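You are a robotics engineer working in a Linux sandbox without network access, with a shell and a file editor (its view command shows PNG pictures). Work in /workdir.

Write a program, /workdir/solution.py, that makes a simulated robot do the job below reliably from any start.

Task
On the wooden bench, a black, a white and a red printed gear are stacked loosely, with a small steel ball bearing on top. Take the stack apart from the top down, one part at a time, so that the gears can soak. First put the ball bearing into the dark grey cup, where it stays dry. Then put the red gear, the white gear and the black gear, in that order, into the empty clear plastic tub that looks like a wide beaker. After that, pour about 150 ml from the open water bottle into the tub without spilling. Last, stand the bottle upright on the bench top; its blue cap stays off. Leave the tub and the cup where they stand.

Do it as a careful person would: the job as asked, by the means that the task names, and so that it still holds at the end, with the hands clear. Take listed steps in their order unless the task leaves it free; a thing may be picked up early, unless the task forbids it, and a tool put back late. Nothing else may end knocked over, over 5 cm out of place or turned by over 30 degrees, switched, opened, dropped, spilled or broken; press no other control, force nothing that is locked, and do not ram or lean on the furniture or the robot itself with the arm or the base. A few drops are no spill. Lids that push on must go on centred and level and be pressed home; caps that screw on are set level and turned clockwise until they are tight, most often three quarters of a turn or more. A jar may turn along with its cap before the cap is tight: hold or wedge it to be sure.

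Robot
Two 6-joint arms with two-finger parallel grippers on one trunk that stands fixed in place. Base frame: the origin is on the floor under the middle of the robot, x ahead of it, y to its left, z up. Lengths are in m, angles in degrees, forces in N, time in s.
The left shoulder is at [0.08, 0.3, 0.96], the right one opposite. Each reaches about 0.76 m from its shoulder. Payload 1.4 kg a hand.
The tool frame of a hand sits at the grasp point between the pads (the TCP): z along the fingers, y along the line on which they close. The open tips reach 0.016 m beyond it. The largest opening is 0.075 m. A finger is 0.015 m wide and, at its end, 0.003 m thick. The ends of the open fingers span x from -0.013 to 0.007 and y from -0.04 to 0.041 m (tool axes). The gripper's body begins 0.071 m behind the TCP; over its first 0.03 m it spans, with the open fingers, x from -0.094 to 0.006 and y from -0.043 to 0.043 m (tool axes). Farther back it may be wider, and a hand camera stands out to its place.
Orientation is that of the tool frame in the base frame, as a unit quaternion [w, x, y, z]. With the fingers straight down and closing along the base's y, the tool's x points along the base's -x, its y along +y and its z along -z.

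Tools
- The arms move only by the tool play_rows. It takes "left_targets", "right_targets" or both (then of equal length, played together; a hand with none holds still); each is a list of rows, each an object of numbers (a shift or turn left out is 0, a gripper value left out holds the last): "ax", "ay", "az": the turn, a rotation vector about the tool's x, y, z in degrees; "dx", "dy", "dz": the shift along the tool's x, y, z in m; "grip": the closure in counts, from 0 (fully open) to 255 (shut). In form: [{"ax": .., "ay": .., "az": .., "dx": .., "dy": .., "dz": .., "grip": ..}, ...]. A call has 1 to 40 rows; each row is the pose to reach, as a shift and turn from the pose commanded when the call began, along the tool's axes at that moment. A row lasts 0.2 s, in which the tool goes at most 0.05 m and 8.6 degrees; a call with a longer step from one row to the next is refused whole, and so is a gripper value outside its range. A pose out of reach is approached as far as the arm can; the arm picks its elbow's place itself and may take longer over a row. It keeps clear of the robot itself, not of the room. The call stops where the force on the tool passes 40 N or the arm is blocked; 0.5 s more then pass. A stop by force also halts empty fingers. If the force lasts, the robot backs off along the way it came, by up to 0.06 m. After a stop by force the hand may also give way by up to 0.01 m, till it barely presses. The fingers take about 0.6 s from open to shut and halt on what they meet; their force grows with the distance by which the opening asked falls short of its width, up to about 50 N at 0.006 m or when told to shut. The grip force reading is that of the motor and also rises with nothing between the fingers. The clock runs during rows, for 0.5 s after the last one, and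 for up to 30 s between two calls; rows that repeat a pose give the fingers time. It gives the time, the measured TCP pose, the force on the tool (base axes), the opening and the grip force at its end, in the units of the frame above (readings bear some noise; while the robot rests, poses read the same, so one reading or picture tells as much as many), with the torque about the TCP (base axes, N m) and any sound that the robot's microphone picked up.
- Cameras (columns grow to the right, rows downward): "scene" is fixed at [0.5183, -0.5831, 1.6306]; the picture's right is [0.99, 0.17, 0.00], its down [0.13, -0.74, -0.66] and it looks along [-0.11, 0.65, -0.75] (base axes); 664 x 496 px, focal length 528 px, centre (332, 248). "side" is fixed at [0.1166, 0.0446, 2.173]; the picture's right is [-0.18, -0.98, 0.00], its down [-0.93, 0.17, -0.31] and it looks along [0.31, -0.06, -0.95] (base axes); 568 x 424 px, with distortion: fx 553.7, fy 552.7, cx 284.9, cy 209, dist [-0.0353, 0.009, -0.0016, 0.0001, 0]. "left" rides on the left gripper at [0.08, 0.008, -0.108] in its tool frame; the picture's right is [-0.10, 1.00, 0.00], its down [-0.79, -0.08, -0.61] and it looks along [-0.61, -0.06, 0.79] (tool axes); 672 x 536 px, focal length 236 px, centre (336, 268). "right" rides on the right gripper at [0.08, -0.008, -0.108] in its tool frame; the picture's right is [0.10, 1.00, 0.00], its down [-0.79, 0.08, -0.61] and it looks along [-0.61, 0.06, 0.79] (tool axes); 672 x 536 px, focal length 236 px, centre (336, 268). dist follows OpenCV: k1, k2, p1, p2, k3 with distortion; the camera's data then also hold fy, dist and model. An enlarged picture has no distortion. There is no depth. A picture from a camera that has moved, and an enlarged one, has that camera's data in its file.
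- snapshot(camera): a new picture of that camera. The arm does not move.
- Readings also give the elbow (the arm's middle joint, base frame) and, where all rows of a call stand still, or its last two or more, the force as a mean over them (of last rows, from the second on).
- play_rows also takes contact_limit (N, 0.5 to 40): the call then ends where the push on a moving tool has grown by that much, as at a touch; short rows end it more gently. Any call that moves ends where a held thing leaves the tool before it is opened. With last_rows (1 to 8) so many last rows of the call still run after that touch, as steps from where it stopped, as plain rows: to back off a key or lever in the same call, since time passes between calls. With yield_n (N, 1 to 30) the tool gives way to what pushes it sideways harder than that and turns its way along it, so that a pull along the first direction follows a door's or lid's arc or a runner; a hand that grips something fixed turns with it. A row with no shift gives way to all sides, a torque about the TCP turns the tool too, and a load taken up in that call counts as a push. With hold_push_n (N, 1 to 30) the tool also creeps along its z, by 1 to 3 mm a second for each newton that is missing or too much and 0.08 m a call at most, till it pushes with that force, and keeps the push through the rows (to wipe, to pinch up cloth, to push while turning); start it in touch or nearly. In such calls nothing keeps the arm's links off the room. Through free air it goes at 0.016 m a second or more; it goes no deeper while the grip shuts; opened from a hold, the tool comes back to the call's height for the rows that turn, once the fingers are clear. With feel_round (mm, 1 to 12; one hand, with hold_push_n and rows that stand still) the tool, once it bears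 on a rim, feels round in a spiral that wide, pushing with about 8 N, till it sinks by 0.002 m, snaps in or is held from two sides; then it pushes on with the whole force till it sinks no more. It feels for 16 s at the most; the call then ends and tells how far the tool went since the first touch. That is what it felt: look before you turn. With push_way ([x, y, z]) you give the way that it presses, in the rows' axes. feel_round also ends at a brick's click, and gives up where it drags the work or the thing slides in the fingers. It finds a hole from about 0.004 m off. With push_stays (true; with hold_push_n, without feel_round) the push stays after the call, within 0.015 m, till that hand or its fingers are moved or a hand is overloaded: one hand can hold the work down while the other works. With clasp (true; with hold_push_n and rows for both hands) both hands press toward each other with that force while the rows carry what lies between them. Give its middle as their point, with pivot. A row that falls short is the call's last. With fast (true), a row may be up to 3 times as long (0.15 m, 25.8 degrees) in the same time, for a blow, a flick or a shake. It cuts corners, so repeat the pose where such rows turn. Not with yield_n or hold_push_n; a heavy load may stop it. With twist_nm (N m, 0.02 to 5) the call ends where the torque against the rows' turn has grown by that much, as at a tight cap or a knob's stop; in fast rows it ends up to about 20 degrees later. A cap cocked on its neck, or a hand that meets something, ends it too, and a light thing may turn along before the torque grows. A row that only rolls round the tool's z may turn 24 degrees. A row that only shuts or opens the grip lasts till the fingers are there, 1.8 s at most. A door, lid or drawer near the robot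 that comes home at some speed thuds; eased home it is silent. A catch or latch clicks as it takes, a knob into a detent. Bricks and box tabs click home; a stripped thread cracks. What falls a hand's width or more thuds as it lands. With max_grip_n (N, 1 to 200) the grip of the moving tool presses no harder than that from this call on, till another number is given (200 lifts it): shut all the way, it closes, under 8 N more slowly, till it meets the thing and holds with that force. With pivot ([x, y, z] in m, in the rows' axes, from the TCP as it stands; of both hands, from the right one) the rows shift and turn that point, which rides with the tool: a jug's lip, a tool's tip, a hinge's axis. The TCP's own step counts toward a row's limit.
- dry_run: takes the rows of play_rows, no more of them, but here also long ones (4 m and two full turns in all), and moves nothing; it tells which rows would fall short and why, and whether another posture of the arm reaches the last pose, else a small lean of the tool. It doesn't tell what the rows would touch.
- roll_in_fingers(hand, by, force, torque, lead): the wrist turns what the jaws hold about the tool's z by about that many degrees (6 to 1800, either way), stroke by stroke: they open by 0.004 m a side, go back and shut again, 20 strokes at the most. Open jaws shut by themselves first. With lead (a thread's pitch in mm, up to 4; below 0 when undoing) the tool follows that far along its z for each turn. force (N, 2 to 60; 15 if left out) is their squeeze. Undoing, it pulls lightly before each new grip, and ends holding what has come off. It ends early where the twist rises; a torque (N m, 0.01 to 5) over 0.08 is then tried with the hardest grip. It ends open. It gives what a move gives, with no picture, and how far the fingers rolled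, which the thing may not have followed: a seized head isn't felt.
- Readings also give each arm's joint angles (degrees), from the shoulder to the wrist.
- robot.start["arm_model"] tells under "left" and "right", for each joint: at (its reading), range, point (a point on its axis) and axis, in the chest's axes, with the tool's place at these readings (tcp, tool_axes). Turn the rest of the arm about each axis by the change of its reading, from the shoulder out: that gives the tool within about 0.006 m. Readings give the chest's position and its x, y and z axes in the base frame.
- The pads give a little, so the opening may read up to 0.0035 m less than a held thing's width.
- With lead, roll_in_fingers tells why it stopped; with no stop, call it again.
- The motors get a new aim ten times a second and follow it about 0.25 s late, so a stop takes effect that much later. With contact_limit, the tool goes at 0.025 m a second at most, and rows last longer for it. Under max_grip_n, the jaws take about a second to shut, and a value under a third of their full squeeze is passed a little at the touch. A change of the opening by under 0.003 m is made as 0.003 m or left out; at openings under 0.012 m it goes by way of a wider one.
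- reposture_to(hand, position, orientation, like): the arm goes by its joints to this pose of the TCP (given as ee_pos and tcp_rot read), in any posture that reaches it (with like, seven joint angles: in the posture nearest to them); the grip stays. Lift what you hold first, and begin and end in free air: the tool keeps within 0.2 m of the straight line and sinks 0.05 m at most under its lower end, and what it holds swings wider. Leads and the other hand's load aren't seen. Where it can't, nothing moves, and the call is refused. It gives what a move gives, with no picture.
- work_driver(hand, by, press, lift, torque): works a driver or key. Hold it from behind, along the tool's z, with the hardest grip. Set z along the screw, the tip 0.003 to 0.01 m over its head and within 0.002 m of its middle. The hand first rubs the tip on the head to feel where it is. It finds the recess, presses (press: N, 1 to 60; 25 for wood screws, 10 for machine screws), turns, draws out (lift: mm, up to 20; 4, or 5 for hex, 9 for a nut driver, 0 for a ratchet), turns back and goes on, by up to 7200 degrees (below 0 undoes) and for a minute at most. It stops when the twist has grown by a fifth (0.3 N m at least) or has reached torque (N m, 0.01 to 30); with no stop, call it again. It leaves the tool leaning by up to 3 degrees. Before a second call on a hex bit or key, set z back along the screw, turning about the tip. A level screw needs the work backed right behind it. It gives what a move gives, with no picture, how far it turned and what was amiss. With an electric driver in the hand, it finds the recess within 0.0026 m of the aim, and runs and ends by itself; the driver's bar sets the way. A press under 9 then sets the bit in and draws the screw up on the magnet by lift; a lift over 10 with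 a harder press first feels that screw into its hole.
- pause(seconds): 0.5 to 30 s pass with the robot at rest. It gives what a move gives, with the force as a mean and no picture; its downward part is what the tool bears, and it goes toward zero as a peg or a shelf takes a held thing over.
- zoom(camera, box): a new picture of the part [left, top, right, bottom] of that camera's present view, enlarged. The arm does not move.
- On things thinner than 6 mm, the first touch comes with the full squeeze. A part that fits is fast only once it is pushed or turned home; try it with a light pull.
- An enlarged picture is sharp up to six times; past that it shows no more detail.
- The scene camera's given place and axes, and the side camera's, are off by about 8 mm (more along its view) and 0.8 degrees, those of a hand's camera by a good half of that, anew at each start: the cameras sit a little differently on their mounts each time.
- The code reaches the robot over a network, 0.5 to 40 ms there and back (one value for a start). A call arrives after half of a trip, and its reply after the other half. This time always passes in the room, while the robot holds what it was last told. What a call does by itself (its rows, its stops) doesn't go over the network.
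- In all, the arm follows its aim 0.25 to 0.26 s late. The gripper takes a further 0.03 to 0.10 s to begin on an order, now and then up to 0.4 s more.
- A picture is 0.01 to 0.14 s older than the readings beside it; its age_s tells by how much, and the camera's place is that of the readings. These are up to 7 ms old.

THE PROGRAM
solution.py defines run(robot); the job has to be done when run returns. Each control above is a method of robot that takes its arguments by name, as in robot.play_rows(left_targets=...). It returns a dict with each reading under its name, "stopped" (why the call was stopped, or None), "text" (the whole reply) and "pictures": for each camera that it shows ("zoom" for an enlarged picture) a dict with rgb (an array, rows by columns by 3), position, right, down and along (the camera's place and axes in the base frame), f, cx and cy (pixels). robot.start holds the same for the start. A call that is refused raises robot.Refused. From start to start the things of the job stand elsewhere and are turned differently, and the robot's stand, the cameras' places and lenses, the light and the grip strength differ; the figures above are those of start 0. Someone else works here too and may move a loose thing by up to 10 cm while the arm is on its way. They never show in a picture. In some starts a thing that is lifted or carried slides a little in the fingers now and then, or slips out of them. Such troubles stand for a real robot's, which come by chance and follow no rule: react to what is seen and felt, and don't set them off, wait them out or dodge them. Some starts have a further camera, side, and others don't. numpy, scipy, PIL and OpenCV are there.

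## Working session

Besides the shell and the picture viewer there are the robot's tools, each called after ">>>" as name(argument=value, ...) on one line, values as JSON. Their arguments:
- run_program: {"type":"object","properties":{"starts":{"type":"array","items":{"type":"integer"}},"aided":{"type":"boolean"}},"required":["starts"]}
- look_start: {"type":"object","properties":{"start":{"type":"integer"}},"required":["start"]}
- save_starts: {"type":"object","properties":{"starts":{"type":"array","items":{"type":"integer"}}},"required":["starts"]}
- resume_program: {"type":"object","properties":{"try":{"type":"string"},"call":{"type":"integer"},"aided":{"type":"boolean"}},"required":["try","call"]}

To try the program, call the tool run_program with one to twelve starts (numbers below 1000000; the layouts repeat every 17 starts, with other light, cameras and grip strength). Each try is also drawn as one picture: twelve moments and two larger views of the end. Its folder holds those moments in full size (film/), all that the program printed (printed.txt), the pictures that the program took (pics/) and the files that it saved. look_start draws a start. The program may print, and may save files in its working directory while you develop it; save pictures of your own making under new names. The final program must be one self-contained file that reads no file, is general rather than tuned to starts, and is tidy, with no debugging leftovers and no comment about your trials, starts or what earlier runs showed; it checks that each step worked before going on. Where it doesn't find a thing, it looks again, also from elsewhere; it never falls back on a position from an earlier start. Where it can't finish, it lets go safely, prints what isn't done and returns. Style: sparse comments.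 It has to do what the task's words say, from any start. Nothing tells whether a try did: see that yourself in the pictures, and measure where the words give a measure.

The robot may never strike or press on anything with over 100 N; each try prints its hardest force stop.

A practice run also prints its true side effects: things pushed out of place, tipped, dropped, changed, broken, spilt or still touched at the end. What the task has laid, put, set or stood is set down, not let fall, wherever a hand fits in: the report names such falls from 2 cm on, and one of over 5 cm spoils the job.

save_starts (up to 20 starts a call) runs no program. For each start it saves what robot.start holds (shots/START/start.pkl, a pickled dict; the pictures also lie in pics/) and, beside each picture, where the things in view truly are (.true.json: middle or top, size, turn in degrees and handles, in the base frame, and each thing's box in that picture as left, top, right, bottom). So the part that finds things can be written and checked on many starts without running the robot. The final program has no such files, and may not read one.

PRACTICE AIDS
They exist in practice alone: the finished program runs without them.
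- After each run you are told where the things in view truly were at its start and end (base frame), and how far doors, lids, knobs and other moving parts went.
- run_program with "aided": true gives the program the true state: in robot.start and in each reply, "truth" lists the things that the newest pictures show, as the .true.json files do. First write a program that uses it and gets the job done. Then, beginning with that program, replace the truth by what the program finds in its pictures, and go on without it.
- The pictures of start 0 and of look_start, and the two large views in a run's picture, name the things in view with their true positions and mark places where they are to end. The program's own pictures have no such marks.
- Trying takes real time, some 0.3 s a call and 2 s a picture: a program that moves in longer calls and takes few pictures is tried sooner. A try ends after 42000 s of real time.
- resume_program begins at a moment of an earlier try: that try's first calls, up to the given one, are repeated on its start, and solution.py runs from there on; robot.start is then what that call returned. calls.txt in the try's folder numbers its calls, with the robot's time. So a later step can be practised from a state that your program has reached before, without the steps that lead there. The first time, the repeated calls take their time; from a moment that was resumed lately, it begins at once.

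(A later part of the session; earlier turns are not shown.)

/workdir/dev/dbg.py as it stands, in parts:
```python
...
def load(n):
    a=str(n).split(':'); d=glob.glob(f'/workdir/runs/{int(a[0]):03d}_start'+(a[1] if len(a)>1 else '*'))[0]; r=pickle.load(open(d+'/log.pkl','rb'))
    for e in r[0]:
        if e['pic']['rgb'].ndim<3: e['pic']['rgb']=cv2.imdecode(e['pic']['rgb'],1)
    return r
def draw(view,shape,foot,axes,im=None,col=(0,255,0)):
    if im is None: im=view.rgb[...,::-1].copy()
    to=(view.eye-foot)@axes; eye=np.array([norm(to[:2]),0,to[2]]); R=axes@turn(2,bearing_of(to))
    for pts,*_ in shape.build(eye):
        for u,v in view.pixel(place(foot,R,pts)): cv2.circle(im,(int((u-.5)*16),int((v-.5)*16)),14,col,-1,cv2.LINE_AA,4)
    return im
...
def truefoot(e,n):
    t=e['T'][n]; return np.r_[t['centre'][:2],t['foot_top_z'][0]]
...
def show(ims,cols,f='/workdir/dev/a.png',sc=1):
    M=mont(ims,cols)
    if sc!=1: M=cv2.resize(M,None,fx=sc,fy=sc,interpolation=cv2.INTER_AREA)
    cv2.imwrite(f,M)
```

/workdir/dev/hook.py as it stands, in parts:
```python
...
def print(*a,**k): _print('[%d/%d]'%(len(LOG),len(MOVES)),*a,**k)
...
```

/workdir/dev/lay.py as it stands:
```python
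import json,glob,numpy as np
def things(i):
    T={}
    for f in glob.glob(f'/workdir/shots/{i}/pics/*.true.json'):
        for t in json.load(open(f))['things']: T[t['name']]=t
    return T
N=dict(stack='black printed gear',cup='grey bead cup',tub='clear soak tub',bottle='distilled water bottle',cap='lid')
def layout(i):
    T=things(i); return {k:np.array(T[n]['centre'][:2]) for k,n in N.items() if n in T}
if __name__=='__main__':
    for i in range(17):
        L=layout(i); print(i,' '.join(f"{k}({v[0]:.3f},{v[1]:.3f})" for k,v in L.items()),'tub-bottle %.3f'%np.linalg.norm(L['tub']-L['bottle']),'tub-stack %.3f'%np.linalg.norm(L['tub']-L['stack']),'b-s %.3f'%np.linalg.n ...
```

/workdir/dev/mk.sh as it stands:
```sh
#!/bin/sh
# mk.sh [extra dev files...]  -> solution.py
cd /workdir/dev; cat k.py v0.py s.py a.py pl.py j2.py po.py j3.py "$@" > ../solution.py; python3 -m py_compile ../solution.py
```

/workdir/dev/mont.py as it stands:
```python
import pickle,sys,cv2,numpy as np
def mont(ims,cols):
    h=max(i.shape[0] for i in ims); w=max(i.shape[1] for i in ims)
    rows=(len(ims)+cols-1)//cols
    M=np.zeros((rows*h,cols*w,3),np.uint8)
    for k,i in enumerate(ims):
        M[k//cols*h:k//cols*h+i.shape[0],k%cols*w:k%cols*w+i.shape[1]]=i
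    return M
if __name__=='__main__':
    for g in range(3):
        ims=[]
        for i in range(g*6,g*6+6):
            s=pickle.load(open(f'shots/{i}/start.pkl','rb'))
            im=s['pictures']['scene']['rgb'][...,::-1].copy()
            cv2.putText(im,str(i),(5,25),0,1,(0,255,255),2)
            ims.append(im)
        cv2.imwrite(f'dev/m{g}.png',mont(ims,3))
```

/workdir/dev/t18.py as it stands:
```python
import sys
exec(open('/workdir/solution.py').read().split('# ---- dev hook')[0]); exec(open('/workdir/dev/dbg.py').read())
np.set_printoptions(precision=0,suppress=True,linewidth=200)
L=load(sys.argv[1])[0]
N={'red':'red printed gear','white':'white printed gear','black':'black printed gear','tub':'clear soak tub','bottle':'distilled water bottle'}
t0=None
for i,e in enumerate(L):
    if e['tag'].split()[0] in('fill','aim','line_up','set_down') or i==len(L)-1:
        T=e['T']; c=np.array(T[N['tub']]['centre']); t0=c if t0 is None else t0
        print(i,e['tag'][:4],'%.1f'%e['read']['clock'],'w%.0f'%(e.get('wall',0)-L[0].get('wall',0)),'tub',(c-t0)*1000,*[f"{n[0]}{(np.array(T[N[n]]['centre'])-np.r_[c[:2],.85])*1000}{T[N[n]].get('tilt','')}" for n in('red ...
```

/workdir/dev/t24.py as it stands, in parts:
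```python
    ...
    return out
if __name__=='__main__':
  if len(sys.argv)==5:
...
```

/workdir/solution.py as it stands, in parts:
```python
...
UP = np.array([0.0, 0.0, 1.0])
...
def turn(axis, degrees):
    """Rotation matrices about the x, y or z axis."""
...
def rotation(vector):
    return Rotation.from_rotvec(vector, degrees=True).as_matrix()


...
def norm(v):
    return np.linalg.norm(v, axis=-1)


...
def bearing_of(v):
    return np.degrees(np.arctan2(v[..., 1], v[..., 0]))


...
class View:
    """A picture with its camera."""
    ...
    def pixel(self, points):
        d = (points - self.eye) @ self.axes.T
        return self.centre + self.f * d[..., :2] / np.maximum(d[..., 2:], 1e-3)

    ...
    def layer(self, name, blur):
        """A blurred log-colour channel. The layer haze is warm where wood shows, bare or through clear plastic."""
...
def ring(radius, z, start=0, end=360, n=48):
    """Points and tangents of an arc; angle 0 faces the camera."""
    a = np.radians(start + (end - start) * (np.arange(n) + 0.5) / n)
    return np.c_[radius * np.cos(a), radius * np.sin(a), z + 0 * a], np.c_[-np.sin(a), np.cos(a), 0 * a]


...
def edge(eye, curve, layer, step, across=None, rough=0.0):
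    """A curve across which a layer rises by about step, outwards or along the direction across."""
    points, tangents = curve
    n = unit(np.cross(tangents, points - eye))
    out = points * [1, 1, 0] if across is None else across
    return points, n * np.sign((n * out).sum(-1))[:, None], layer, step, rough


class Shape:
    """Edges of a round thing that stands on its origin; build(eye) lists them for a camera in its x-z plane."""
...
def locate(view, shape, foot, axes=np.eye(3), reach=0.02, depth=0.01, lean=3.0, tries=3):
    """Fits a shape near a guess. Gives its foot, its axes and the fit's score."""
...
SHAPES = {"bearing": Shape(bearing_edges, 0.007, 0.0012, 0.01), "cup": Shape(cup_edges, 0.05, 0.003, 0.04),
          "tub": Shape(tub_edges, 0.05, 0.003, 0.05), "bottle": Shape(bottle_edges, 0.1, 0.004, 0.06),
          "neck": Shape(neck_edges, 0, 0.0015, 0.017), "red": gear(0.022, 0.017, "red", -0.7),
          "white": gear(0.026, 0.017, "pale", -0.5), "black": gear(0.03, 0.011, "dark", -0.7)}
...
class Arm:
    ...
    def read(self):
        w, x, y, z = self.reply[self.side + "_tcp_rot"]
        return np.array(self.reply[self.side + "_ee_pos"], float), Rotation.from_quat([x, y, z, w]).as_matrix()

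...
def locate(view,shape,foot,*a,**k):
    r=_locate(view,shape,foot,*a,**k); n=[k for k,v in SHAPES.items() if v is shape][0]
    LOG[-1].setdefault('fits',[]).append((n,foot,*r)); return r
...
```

View /workdir/dev/a.png

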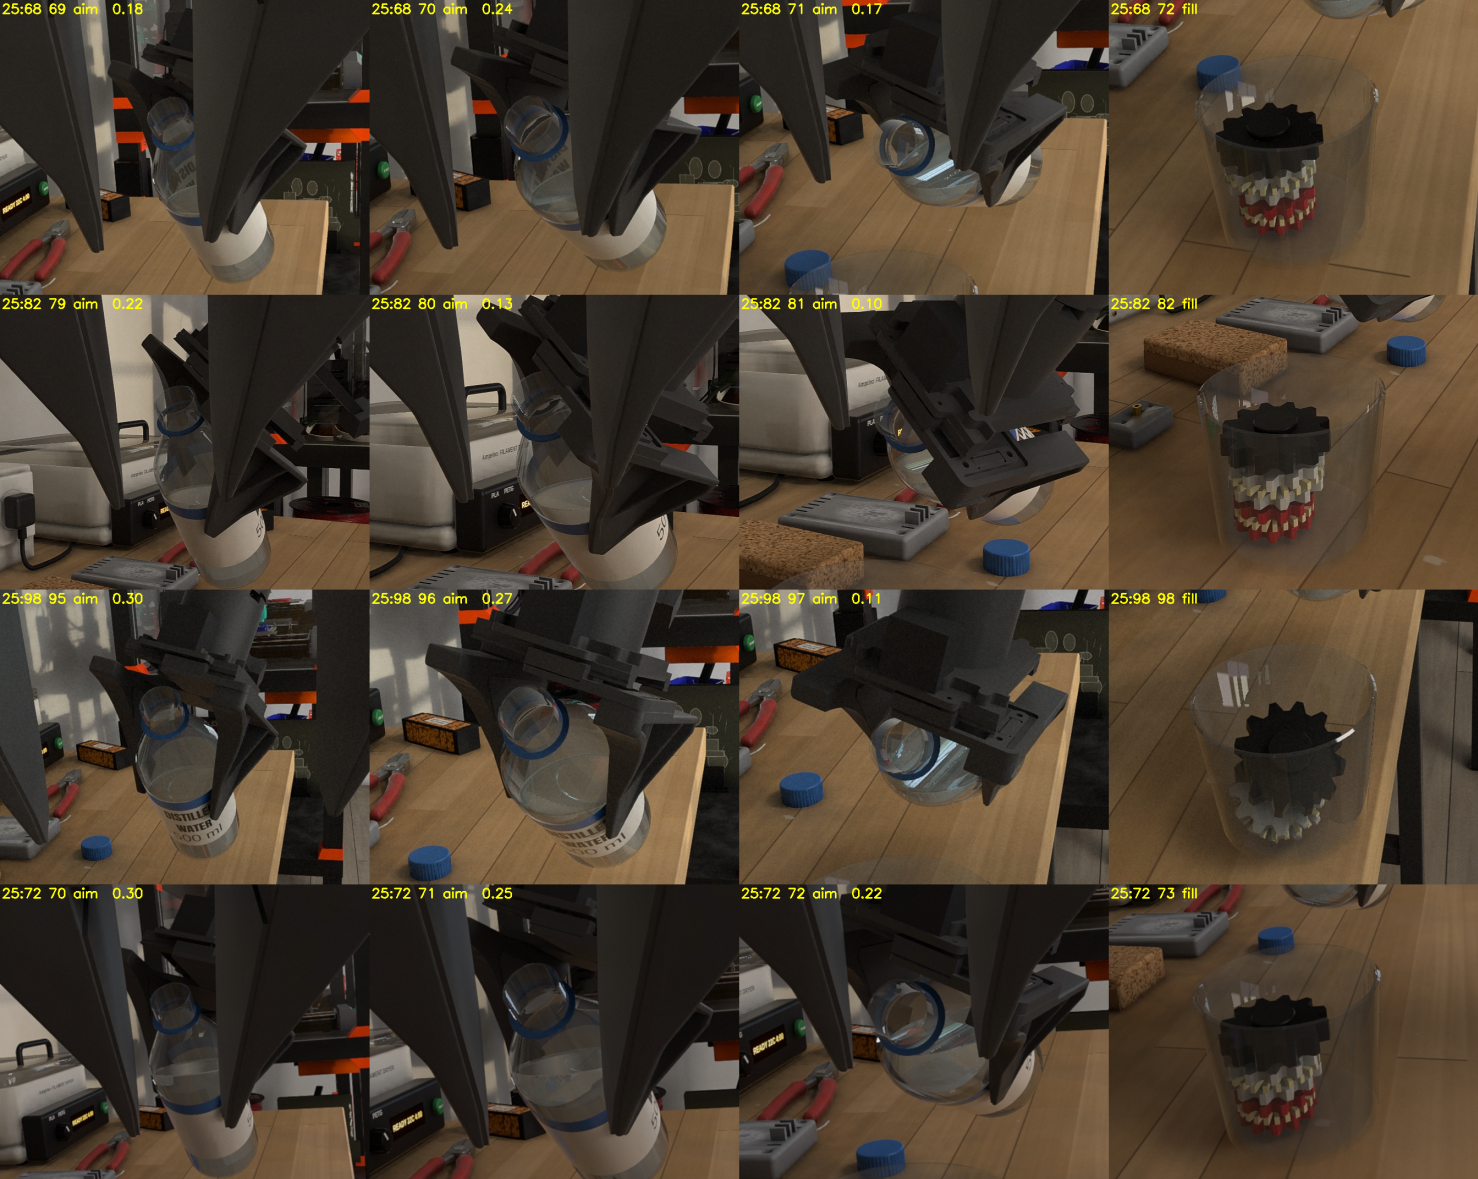

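```bash
cd /workdir/dev; python3 t18.py 16:42 | awk 'NR%2==1' | cut -c1-170; python3 - <<'E'
import json,glob
f=glob.glob('/workdir/shots/0/pics/*scene.true.json')[0]
for t in json.load(open(f)) if isinstance(json.load(open(f)),list) else json.load(open(f)).get('things',[]):
    if any(k in t['name'] for k in('gear','tub','bottle')): print(t)
E
```

```text
60 line 201.4 w0 tub [0. 0. 0.] r[ 4. -1. 14.]0 w[-14.  -4.  31.]17 b[ 0. -2. 51.]2 b[ -12. -116.  215.]3
62 aim  208.8 w0 tub [0. 0. 0.] r[ 4. -1. 14.]0 w[-14.  -4.  31.]17 b[ 0. -2. 51.]2 b[ -21. -120.  131.]52
64 fill 214.3 w0 tub [0. 0. 0.] r[ 4. -1. 14.]0 w[-14.  -4.  31.]17 b[ 0. -2. 51.]2 b[ -19. -122.  107.]73
66 fill 216.7 w0 tub [0. 0. 0.] r[ 4. -1. 14.]0 w[-14.  -4.  31.]17 b[ 0. -2. 51.]2 b[ -19. -121.  102.]76
68 fill 219.0 w0 tub [0. 0. 0.] r[ 4. -1. 14.]0 w[-14.  -4.  31.]17 b[ 0. -2. 51.]2 b[ -18. -123.   98.]78
70 fill 221.4 w0 tub [0. 0. 0.] r[ 4. -1. 14.]0 w[-14.  -4.  31.]16 b[ 0. -2. 51.]2 b[ -18. -123.   96.]80
72 fill 223.7 w0 tub [2. 2. 0.] r[24.  1. 26.]89 w[-12.   4.  15.]1 b[-12.  -2.  35.]14 b[ -19. -124.   96.]81
74 fill 226.8 w0 tub [15.  6.  0.] r[24. -5. 25.]90 w[-11.   6.  15.]1 b[-12.   0.  34.]15 b[ -32. -129.   95.]82
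76 fill 258.9 w0 tub [26. -5.  0.] r[24. -5. 26.]90 w[-8. 11. 16.]5 b[-11. -16.  36.]51 b[ -42. -118.   93.]84
78 fill 262.4 w0 tub [26. -5.  0.] r[24. -5. 26.]90 w[-8. 11. 16.]5 b[-11. -16.  36.]50 b[ -44. -120.   93.]85
80 fill 264.8 w0 tub [26. -5.  0.] r[24. -5. 26.]90 w[-8. 11. 16.]5 b[-11. -16.  36.]50 b[ -44. -118.   94.]86
82 fill 267.2 w0 tub [26. -5.  0.] r[24. -3. 25.]90 w[-12.   7.  14.]0 b[-12.   1.  40.]1 b[ -43. -118.   95.]87
84 fill 269.5 w0 tub [27. -6.  0.] r[24. -3. 27.]76 w[-11.   7.  14.]0 b[-13.   0.  43.]3 b[ -45. -117.   97.]88
86 fill 271.8 w0 tub [27. -6.  0.] r[24. -3. 28.]75 w[-11.   7.  14.]0 b[-13.   3.  48.]1 b[ -44. -117.   98.]90
88 fill 276.3 w0 tub [27. -6.  0.] r[25. -3. 33.]73 w[-12.   6.  14.]0 b[-14.  -1.  52.]4 b[ -46. -117.  113.]70
90 set_ 300.3 w0 tub [27. -6.  0.] r[24. -2. 28.]74 w[-12.   5.  14.]0 b[-12.  -5.  47.]1 b[ -39. -130.  201.]1
98 find 313.1 w0 tub [27. -6.  0.] r[24. -2. 28.]74 w[-12.   5.  14.]0 b[-12.  -5.  50.]1 b[ -28. -131.   94.]0
{'name': 'red printed gear', 'centre': [0.54, -0.03, 0.894], 'size': [0.044, 0.044, 0.02], 'yaw': -90.0, 'tilt': 0, 'foot_top_z': [0.884, 0.904], 'box': [380, 286, 406, 311]}
{'name': 'clear soak tub', 'centre': [0.488, -0.242, 0.888], 'size': [0.1, 0.098, 0.075], 'yaw': 26.0, 'tilt': 0, 'foot_top_z': [0.85, 0.925], 'box': [312, 366, 381, 447]}
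{'name': 'white printed gear', 'centre': [0.54, -0.03, 0.874], 'size': [0.052, 0.052, 0.02], 'yaw': -90.0, 'tilt': 0, 'foot_top_z': [0.864, 0.884], 'box': [377, 299, 407, 320]}
{'name': 'black printed gear', 'centre': [0.54, -0.03, 0.857], 'size': [0.06, 0.06, 0.014], 'yaw': -90.0, 'tilt': 0, 'foot_top_z': [0.85, 0.864], 'box': [374, 302, 408, 326]}
{'name': 'distilled water bottle', 'centre': [0.635, -0.195, 0.944], 'size': [0.066, 0.066, 0.188], 'yaw': -22.0, 'tilt': 0, 'foot_top_z': [0.85, 1.038], 'box': [421, 334, 481, 425]}
```

```bash
cd /workdir/dev; cat > t29.py <<'E'
import sys
exec(open('/workdir/solution.py').read().split('# ---- dev hook')[0]); exec(open('/workdir/dev/dbg.py').read())
ims=[]
for a in sys.argv[1:]:
    run,idx=a.split('/'); L=load(run)[0]
    for i in idx.split(','):
        e=L[int(i)]; v=View(e['pic']); n,g,f,A,s=e['fits'][0]; u=v.pixel(f); r=v.f*.03/norm(f-v.eye)
        M=np.array([[150/r,0,150-u[0]*150/r],[0,150/r,150-u[1]*150/r]])
        w=np.clip((v.layer('warm',1)+1)*128,0,255).astype(np.uint8)
        im=np.clip(255*(v.rgb[...,::-1]/255.)**.6,0,255).astype(np.uint8)
        ims+=[cv2.warpAffine(x,M,(300,300))[::-1,::-1] for x in(draw(v,SHAPES['neck'],f,A,im),np.dstack([w]*3))]
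show(ims,6,sc=.8)
E
python3 t29.py 25:68/69,70,71 25:98/95,96,97 25:72/70,71,72
```

```text
(no output)
```

View /workdir/dev/a.png

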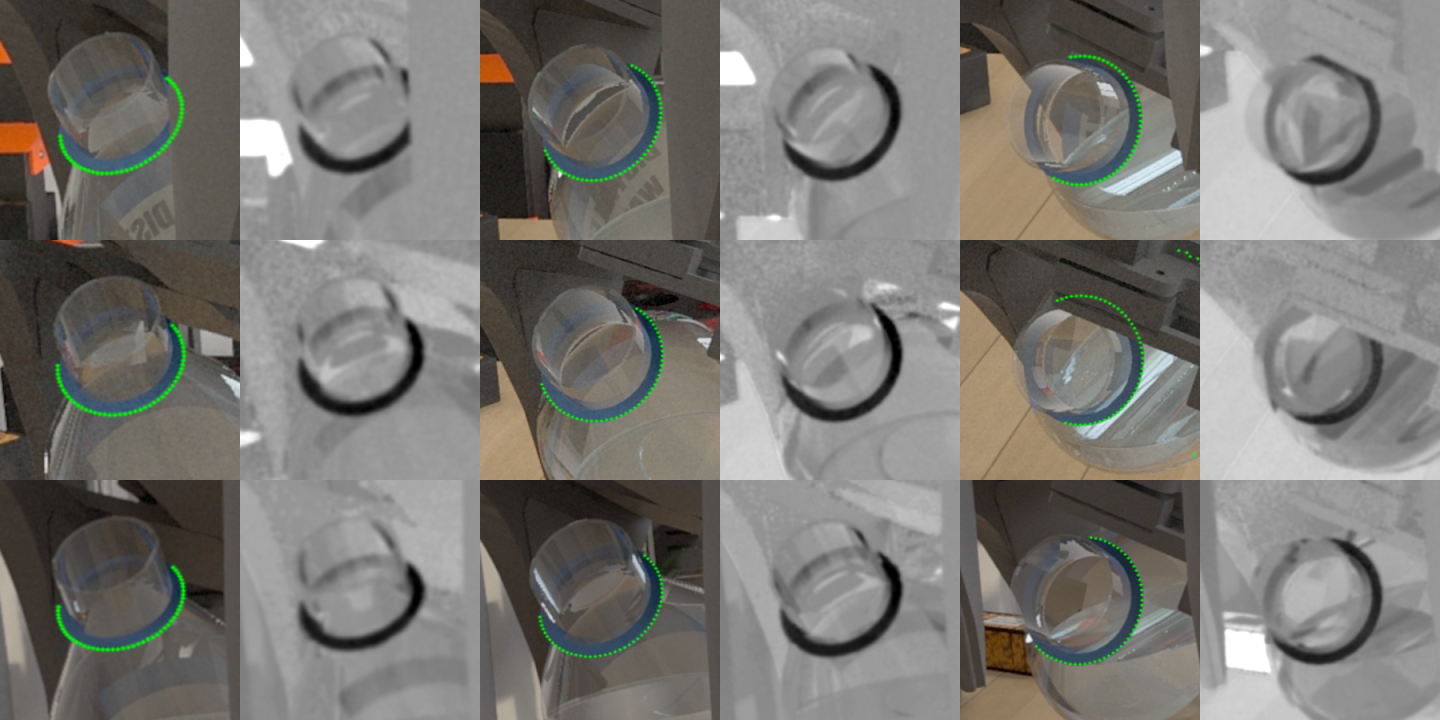

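```bash
cd /workdir/runs; grep -h "aim" 02[45]*/printed.txt 01[678]*/printed.txt | cut -c1-90; cd ../dev; ./mk.sh hook.py; python3 t5.py | cut -c1-210
```

```text
[70/113] aim 45 neck 0.18 [-2.2  1.9  1.1] [ 0.5  0.3 -0.4] 41
[71/114] aim 54 neck 0.24 [-3.7 13.6  4.9] [-0.9  0.1  0. ] 52
[72/115] aim 70 neck 0.17 [-0.3  2.8  1.8] [ 1.3 -0.9  1.7] 67
[71/120] aim 45 neck 0.30 [-0.   1.6 -2.2] [-1.4 -2.2  2. ] 42
[72/121] aim 54 neck 0.25 [-0.3  0.   1.4] [ 0.6 -0.2  0.2] 51
[73/122] aim 70 neck 0.22 [-1.3  2.5  5.3] [ 0.8 -0.5  1.3] 67
[80/137] aim 45 neck 0.22 [-2.4 -3.2  1.5] [ 1.4 -2.5  2.3] 41
[81/138] aim 54 neck 0.13 [  2.2 -13.6   2.3] [ 4.5 -0.5  0.7] 50
[82/139] aim 70 neck 0.10 [-2.  -3.3  7.9] [ 3.5 -0.2  0.6] 65
[80/132] aim 45 neck 0.31 [ 18.5 -15.   20.3] [-1.4 -0.9  0.5] 43
[81/133] aim 54 neck 0.21 [ 2.7 -2.4 -0.9] [ 0.9 -0.1  0.3] 52
[82/134] aim 70 neck 0.06 [ 2.4 -1.7 -3.8] [ 1.2  0.5 -0.7] 68
[96/160] aim 45 neck 0.30 [5.5 3.6 3.3] [ 1.  -2.6  2.4] 40
[97/161] aim 54 neck 0.27 [-0.4  5.8  2.1] [ 0.3 -0.1  0.2] 51
[98/162] aim 70 neck 0.11 [-0.4  4.1  0.1] [ 1.4 -0.6  1.6] 66
[62/118] aim 45 neck 0.28 [-2.7  1.8  3.4] [-1.2  1.5 -1.2] 43
[63/119] aim 54 neck 0.26 [0.  3.4 0.8] [ 0.2 -0.2  0.2] 52
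[64/120] aim 70 neck 0.21 [0.3 2.  0.3] [ 0.4 -0.3  0.7] 68
[60/123] aim 45 neck 0.15 [-12.3 -17.7   3.2] [ 8.3 -2.7  2.7] 38
[61/124] aim 54 neck 0.12 [  2.7 -12.5   3.1] [ 4.4 -0.8  1.1] 52
[62/125] aim 70 neck 0.06 [ 0.2 -0.7  9.8] [-0.   0.  -0.1] 68
[74/129] aim 45 neck 0.12 [44.7 -3.9 18.3] [ 7.  -7.1  4. ] 40
[75/130] aim 54 neck 0.12 [-2.7 -7.1  5.2] [ 6.7 -5.2  3.5] 49
[76/131] aim 70 neck 0.10 [ -2.5 -12.8   9.6] [ 0.8 -0.7  0.9] 62
[74/127] aim 45 neck 0.31 [ 5.7  6.  -1.5] [-1.4 -0.4  0.4] 45
[75/128] aim 54 neck 0.27 [-1.   2.6  1.7] [ 0.5 -0.6  0.7] 54
[76/129] aim 70 neck 0.23 [-2.1  3.8  3.7] [ 0.7 -0.5  1.3] 70
[71/117] aim 45 neck 0.35 [-2.4 -6.6  4.1] [ 5.3 -4.2  3.8] 39
[72/118] aim 54 neck 0.24 [-1.2 -8.8  0.2] [ 2.6 -0.8  1. ] 54
[73/119] aim 70 neck 0.18 [-0.5  1.2  1.9] [-0.6 -0.1  0.2] 71
[83/139] aim 45 neck 0.35 [-7.9 -4.1  5.5] [ 5.3 -1.1  1.2] 35
[84/140] aim 54 neck 0.27 [ 0.  -0.4  2.2] [ 2.6 -0.3  0.4] 49
[85/141] aim 70 neck 0.19 [ 1.7 -6.3 -0.7] [ 1.8 -0.2  0.6] 66
[71/124] aim 45 neck 0.31 [ 1.   1.7 -1.5] [-0.8 -1.9  1.8] 42
[72/125] aim 54 neck 0.27 [-1.4  5.2  1.6] [-0.5 -0.3  0.5] 52
[73/126] aim 70 neck 0.15 [ 0.2  1.2 -0.1] [ 0.9 -0.5  1.3] 66
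[76/127] aim 45 neck 0.20 [ 3.3 -4.  -1.1] [ 1.5 -0.2  0.2] 43
[77/128] aim 54 neck 0.17 [-7.1 15.7  4. ] [-2.1  0.2 -0.3] 54
[78/129] aim 70 neck 0.10 [0.3 2.9 1.2] [ 1.  -0.4  1. ] 69
 0 r  -25/68 sc 67 path3 cap 186 lip [102.  85.  80.] | way   70 spin  -15 margin 13 room  50 hand  26 fing  11 d380 el34 | watch  -70/41 m 10 room 166 arm  97 path2 0.7s
 1 r   14/68 sc 70 path3 cap 163 lip [102.  85.  80.] | way  100 spin  -15 margin 12 room  50 hand  26 fing  11 d340 el34 | watch  -80/41 m 19 room 129 arm  90 path2 0.6s
 2 r   43/68 sc 67 path3 cap 419 lip [102.  85.  80.] | way   80 spin  -15 margin 12 room  50 hand  26 fing  11 d380 el38 | watch  -70/37 m 13 room 157 arm  88 path2 0.6s
 3 r   14/68 sc 69 path3 cap 144 lip [102.  85.  80.] | way  100 spin  -20 margin 17 room  50 hand  22 fing   7 d340 el34 | watch  -80/41 m 15 room 136 arm  89 path2 0.6s
 4 r    7/68 sc 69 path3 cap 153 lip [102.  85.  84.] | way   90 spin  -25 margin 15 room  50 hand  23 fing   6 d340 el30 | watch  -70/45 m 25 room 125 arm  91 path2 0.6s
 5 r   13/68 sc 69 path2 cap 129 lip [102.  85.  80.] | way   80 spin  -15 margin 15 room  50 hand  26 fing  11 d380 el38 | watch  -80/37 m 13 room 149 arm  94 path2 0.6s
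 6 r   41/68 sc 68 path3 cap  91 lip [102.  85.  84.] | way   90 spin  -25 margin 15 room  50 hand  23 fing   6 d340 el34 | watch  -80/41 m  8 room 131 arm  86 path2 0.6s
 7 r  -10/68 sc 68 path3 cap 171 lip [102.  85.  80.] | way   80 spin  -15 margin 12 room  50 hand  26 fing  11 d380 el38 | watch  -70/37 m 11 room 157 arm  88 path2 0.6s
 8 r   -1/68 sc 70 path2 cap 175 lip [102.  85.  80.] | way   90 spin  -20 margin 15 room  50 hand  22 fing   7 d340 el30 | watch  -80/45 m 18 room 146 arm 102 path2 0.6s
 9 r    6/68 sc 70 path3 cap 167 lip [102.  85.  80.] | way   90 spin  -20 margin 12 room  50 hand  22 fing   7 d340 el30 | watch  -80/45 m 18 room 112 arm 102 path2 0.6s
10 r    1/68 sc 69 path2 cap 177 lip [102.  85.  84.] | way   90 spin  -25 margin 16 room  50 hand  23 fing   6 d380 el34 | watch  -70/41 m 12 room 154 arm 111 path2 0.6s
11 r   14/68 sc 68 path3 cap 206 lip [102.  85.  80.] | way   70 spin  -15 margin 13 room  50 hand  26 fing  11 d340 el30 | watch  -90/45 m 19 room 111 arm  94 path2 0.7s
12 r    1/68 sc 70 path2 cap 167 lip [102.  85.  80.] | way   90 spin  -20 margin 14 room  50 hand  22 fing   7 d380 el38 | watch  -70/37 m 12 room 155 arm  94 path2 0.6s
13 r   11/68 sc 70 path3 cap 128 lip [102.  85.  80.] | way   90 spin  -20 margin 14 room  50 hand  22 fing   7 d380 el38 | watch  -70/37 m 12 room 164 arm  93 path2 0.6s
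14 r    4/68 sc 54 path3 cap 140 lip [102.  96.  98.] | way   90 spin  -40 margin 11 room  50 hand  25 fing   5 d380 el30 | watch  -60/45 m 20 room 129 arm 115 path2 0.6s
15 r   -1/68 sc 69 path2 cap 164 lip [102.  85.  84.] | way   90 spin  -25 margin 14 room  50 hand  23 fing   6 d420 el30 | watch  -70/45 m 12 room 158 arm 163 path2 0.7s
16 r    6/68 sc 70 path2 cap 109 lip [102.  85.  80.] | way   90 spin  -20 margin 18 room  50 hand  22 fing   7 d340 el30 | watch  -80/45 m 19 room 121 arm 102 path2 0.6s
```

```bash
cd /workdir/dev; cat > t30.py <<'E'
# collects aim pictures with the true neck in the watcher's frame
import sys,os
exec(open('/workdir/solution.py').read().split('# ---- dev hook')[0]); exec(open('/workdir/dev/dbg.py').read())
D=[]
for d in sorted(glob.glob('/workdir/runs/0*')):
    n,s=int(d[-20:].split('/')[-1][:3]),d.split('start')[1]
    if n<16 or n in(19,20,22,23) or not os.path.exists(d+'/log.pkl'): continue
    L=load(f'{n}:{s}')[0]; seen=None
    for i,e in enumerate(L):
        t=e['tag'].split()[0] if e['tag'].strip() else ''
        if t=='line_up' and e.get('fits') and e['fits'][0][0]=='tub':
            _,g,f,A,sc=e['fits'][0]; v=View(e['pic']); tubpic=e; loc=(f+.05*A[:,2]-v.eye)@v.axes.T; seen=1
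        if t=='aim' and seen and e['T']:
            v=View(e['pic']); _,g,f,A,sc=e['fits'][0]
            # tub in the corrected frame: same optical centre, the hand is still
            r=e['read']; h=e['cam']; p=np.array(r[h+'_ee_pos']); v0=View(tubpic['pic']); _,_,f0,A0,_=tubpic['fits'][0]
            fix=rotation(np.degrees(np.cross(A0[:,2],UP))); tub=p+fix@(f0+.05*A0[:,2]-p)-.05*UP
            B=e['T']['distilled water bottle']; T=truefoot(e,'clear soak tub'); ax=turn(2,bearing_of(A[:,2]))@turn(1,B['tilt'])
            neck=np.array(B['centre'])+(.1705-.094)*ax[:,2]-T+tub
            D.append(dict(run=f'{n}:{s}',i=i,pic=e['pic'],guess=g,A=A,neck=neck,tilt=B['tilt'],f=f,sc=sc,tub=tub))
pickle.dump(D,open('aims.pkl','wb')); print(len(D))
np.set_printoptions(precision=0,suppress=True)
for d in D:
    v=View(d['pic']); print(d['run'],d['tilt'],'%.2f'%d['sc'],(d['f']-d['neck'])@v.axes.T*1000,end=' | ' if d['tilt']<58 else '\n')
E
python3 t30.py
```

```text
36
16:42 43 0.28 [-1. -3. -6.] | 16:42 52 0.26 [ 1. -3. -8.] | 16:42 68 0.21 [ 1. -1. -8.]
17:51 40 0.12 [54. 12. 14.] | 17:51 49 0.12 [ 5. -2.  6.] | 17:51 62 0.10 [-1. -2.  9.]
17:55 45 0.31 [ 9. -1. -2.] | 17:55 54 0.27 [ 9. -1. -4.] | 17:55 70 0.23 [10.  1. -8.]
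17:56 39 0.35 [ 5. -3.  4.] | 17:56 54 0.24 [ 5. -3. 12.] | 17:56 71 0.18 [ 3. -1.  6.]
17:57 35 0.35 [-3. -2. -3.] | 17:57 49 0.27 [-3. -2. -2.] | 17:57 66 0.19 [-1. -3.  6.]
17:63 42 0.31 [ 5. -2. -2.] | 17:63 52 0.27 [ 4. -2. -7.] | 17:63 66 0.15 [ 6. -1. -5.]
17:65 43 0.20 [-2. -1. 12.] | 17:65 54 0.17 [ -1.  -0. -11.] | 17:65 69 0.10 [ 1. -1.  3.]
25:68 41 0.18 [-0. -2. -0.] | 25:68 52 0.24 [ -1.  -2. -12.] | 25:68 67 0.17 [ 2. -1. -6.]
25:72 42 0.30 [ 7. -4. -3.] | 25:72 51 0.25 [ 6. -4. -3.] | 25:72 67 0.22 [ 7. -0. -5.]
25:82 41 0.22 [-0. -2.  2.] | 25:82 50 0.13 [-2. -3. 13.] | 25:82 65 0.10 [-2. -3.  2.]
25:86 43 0.31 [-1. -3. -2.] | 25:86 52 0.21 [ 0. -1. -0.] | 25:86 68 0.06 [ 0. -1.  2.]
25:98 40 0.30 [ 5. -3. -3.] | 25:98 51 0.27 [ 7. -2. -7.] | 25:98 66 0.11 [ 9. -1. -7.]
```

```bash
cd /workdir/dev; cat > t31.py <<'E'
import sys
exec(open('/workdir/solution.py').read().split('# ---- dev hook')[0]); exec(open('/workdir/dev/dbg.py').read())
np.set_printoptions(precision=1,suppress=True,linewidth=220)
D=pickle.load(open('aims.pkl','rb')); V=[View(d['pic']) for d in D]
def mk(r=.016,z=0,arc=110,inner=None,band=True,sides=False):
    def e(eye):
        out=[edge(eye,ring(r,z,-arc,arc),'warm',.7)]
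        if inner: out+=[edge(eye,ring(inner[0],inner[1],-inner[2],inner[2],32),'warm',-.7)]
        if band:
            b,u=(ring(0.033, z_, -65, 65, 20) for z_ in (-0.0685, -0.057)); out+=[edge(eye,b,'warm',-.7,UP),edge(eye,u,'warm',.7,UP)]
        return out
    return Shape(e,0,.0015,.017)
def ev(name,sh,lean=3):
    E=[];S=[];T=[]
    for d,v in zip(D,V):
        f,A,s=locate(v,sh,d['guess'],d['A'],reach=.02,depth=.012,lean=lean,tries=2); E.append((f-d['neck'])@v.axes.T*1000); S.append(s); T.append(np.degrees(np.arccos(A[2,2]))-d['tilt'])
    E=np.array(E).reshape(-1,3,3); S=np.array(S).reshape(-1,3); T=np.array(T).reshape(-1,3); k=np.arange(12)!=1
    print(name,'depth mean',E[k,:,2].mean(0),'sd',E[k,:,2].std(0),'within',(E[k,:,2]-np.median(E[k,:,2],1)[:,None]).std().round(1),'down',E[k,:,1].mean(0),'fit',S[k].min(0)*100,np.median(S,0)*100,'tilt',T[k].mean(0),T[k].std(0),flush=True)
if __name__=='__main__':
    ev('base',mk())
    ev('ring',mk(band=False),1)
    ev('ring2',mk(r=.0165,z=-.001,band=False),1)
    ev('ring+in',mk(r=.0163,inner=(.0135,.003,90),band=False),1)
    ev('ring+in+band',mk(r=.0163,inner=(.0135,.003,90)))
    ev('ring130+in',mk(r=.0163,arc=135,inner=(.0135,.003,120),band=False),1)
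E
time python3 t31.py
```

```text
base depth mean [-1.7 -2.8  2. ] sd [8.6 8.3 8.9] within 8.0 down [-6.4 -2.2 -2.4] fit [ 8.2 13.1  9.7] [28.8 24.7 15.6] tilt [-0.2  0.7 -1.9] [2.9 1.7 3.3]
ring depth mean [ 1.3 -1.6 -4.9] sd [16.1 10.8  8. ] within 10.0 down [-6.4 -2.2 -1.7] fit [13.5 18.9 15.8] [39.8 38.  28.2] tilt [ 0.4  0.9 -1. ] [2.1 2.  1.5]
ring2 depth mean [9.2 3.3 4.3] sd [14.7  9.3  8. ] within 10.5 down [-4.9 -1.3 -2.3] fit [13.6 17.5 15.6] [39.7 37.9 28. ] tilt [ 0.5  0.7 -0.8] [1.8 2.  1.4]
ring+in depth mean [8.4 3.  8.5] sd [16.4 11.3  6.8] within 11.9 down [-5.8 -1.9 -2.4] fit [12.9 13.3  8.3] [33.2 30.  21.3] tilt [ 1.2  1.7 -1. ] [1.8 2.  1.4]
ring+in+band depth mean [6.2 4.9 7.5] sd [14.3  8.7  6.5] within 10.4 down [-6.3 -2.3 -2.2] fit [ 9.2 11.9  6. ] [27.2 23.4 15.5] tilt [-1.1 -0.2 -2.6] [2.  1.9 3.5]
ring130+in depth mean [3.8 1.7 4.3] sd [ 9.5 10.6  6.2] within 8.7 down [-5.9 -1.9 -1.7] fit [10.6 12.4  9.6] [29.5 24.1 18.7] tilt [1.4 1.8 0.3] [1.6 2.  1.2]
real	0m11.124s
user	0m10.623s
sys	0m0.594s
```

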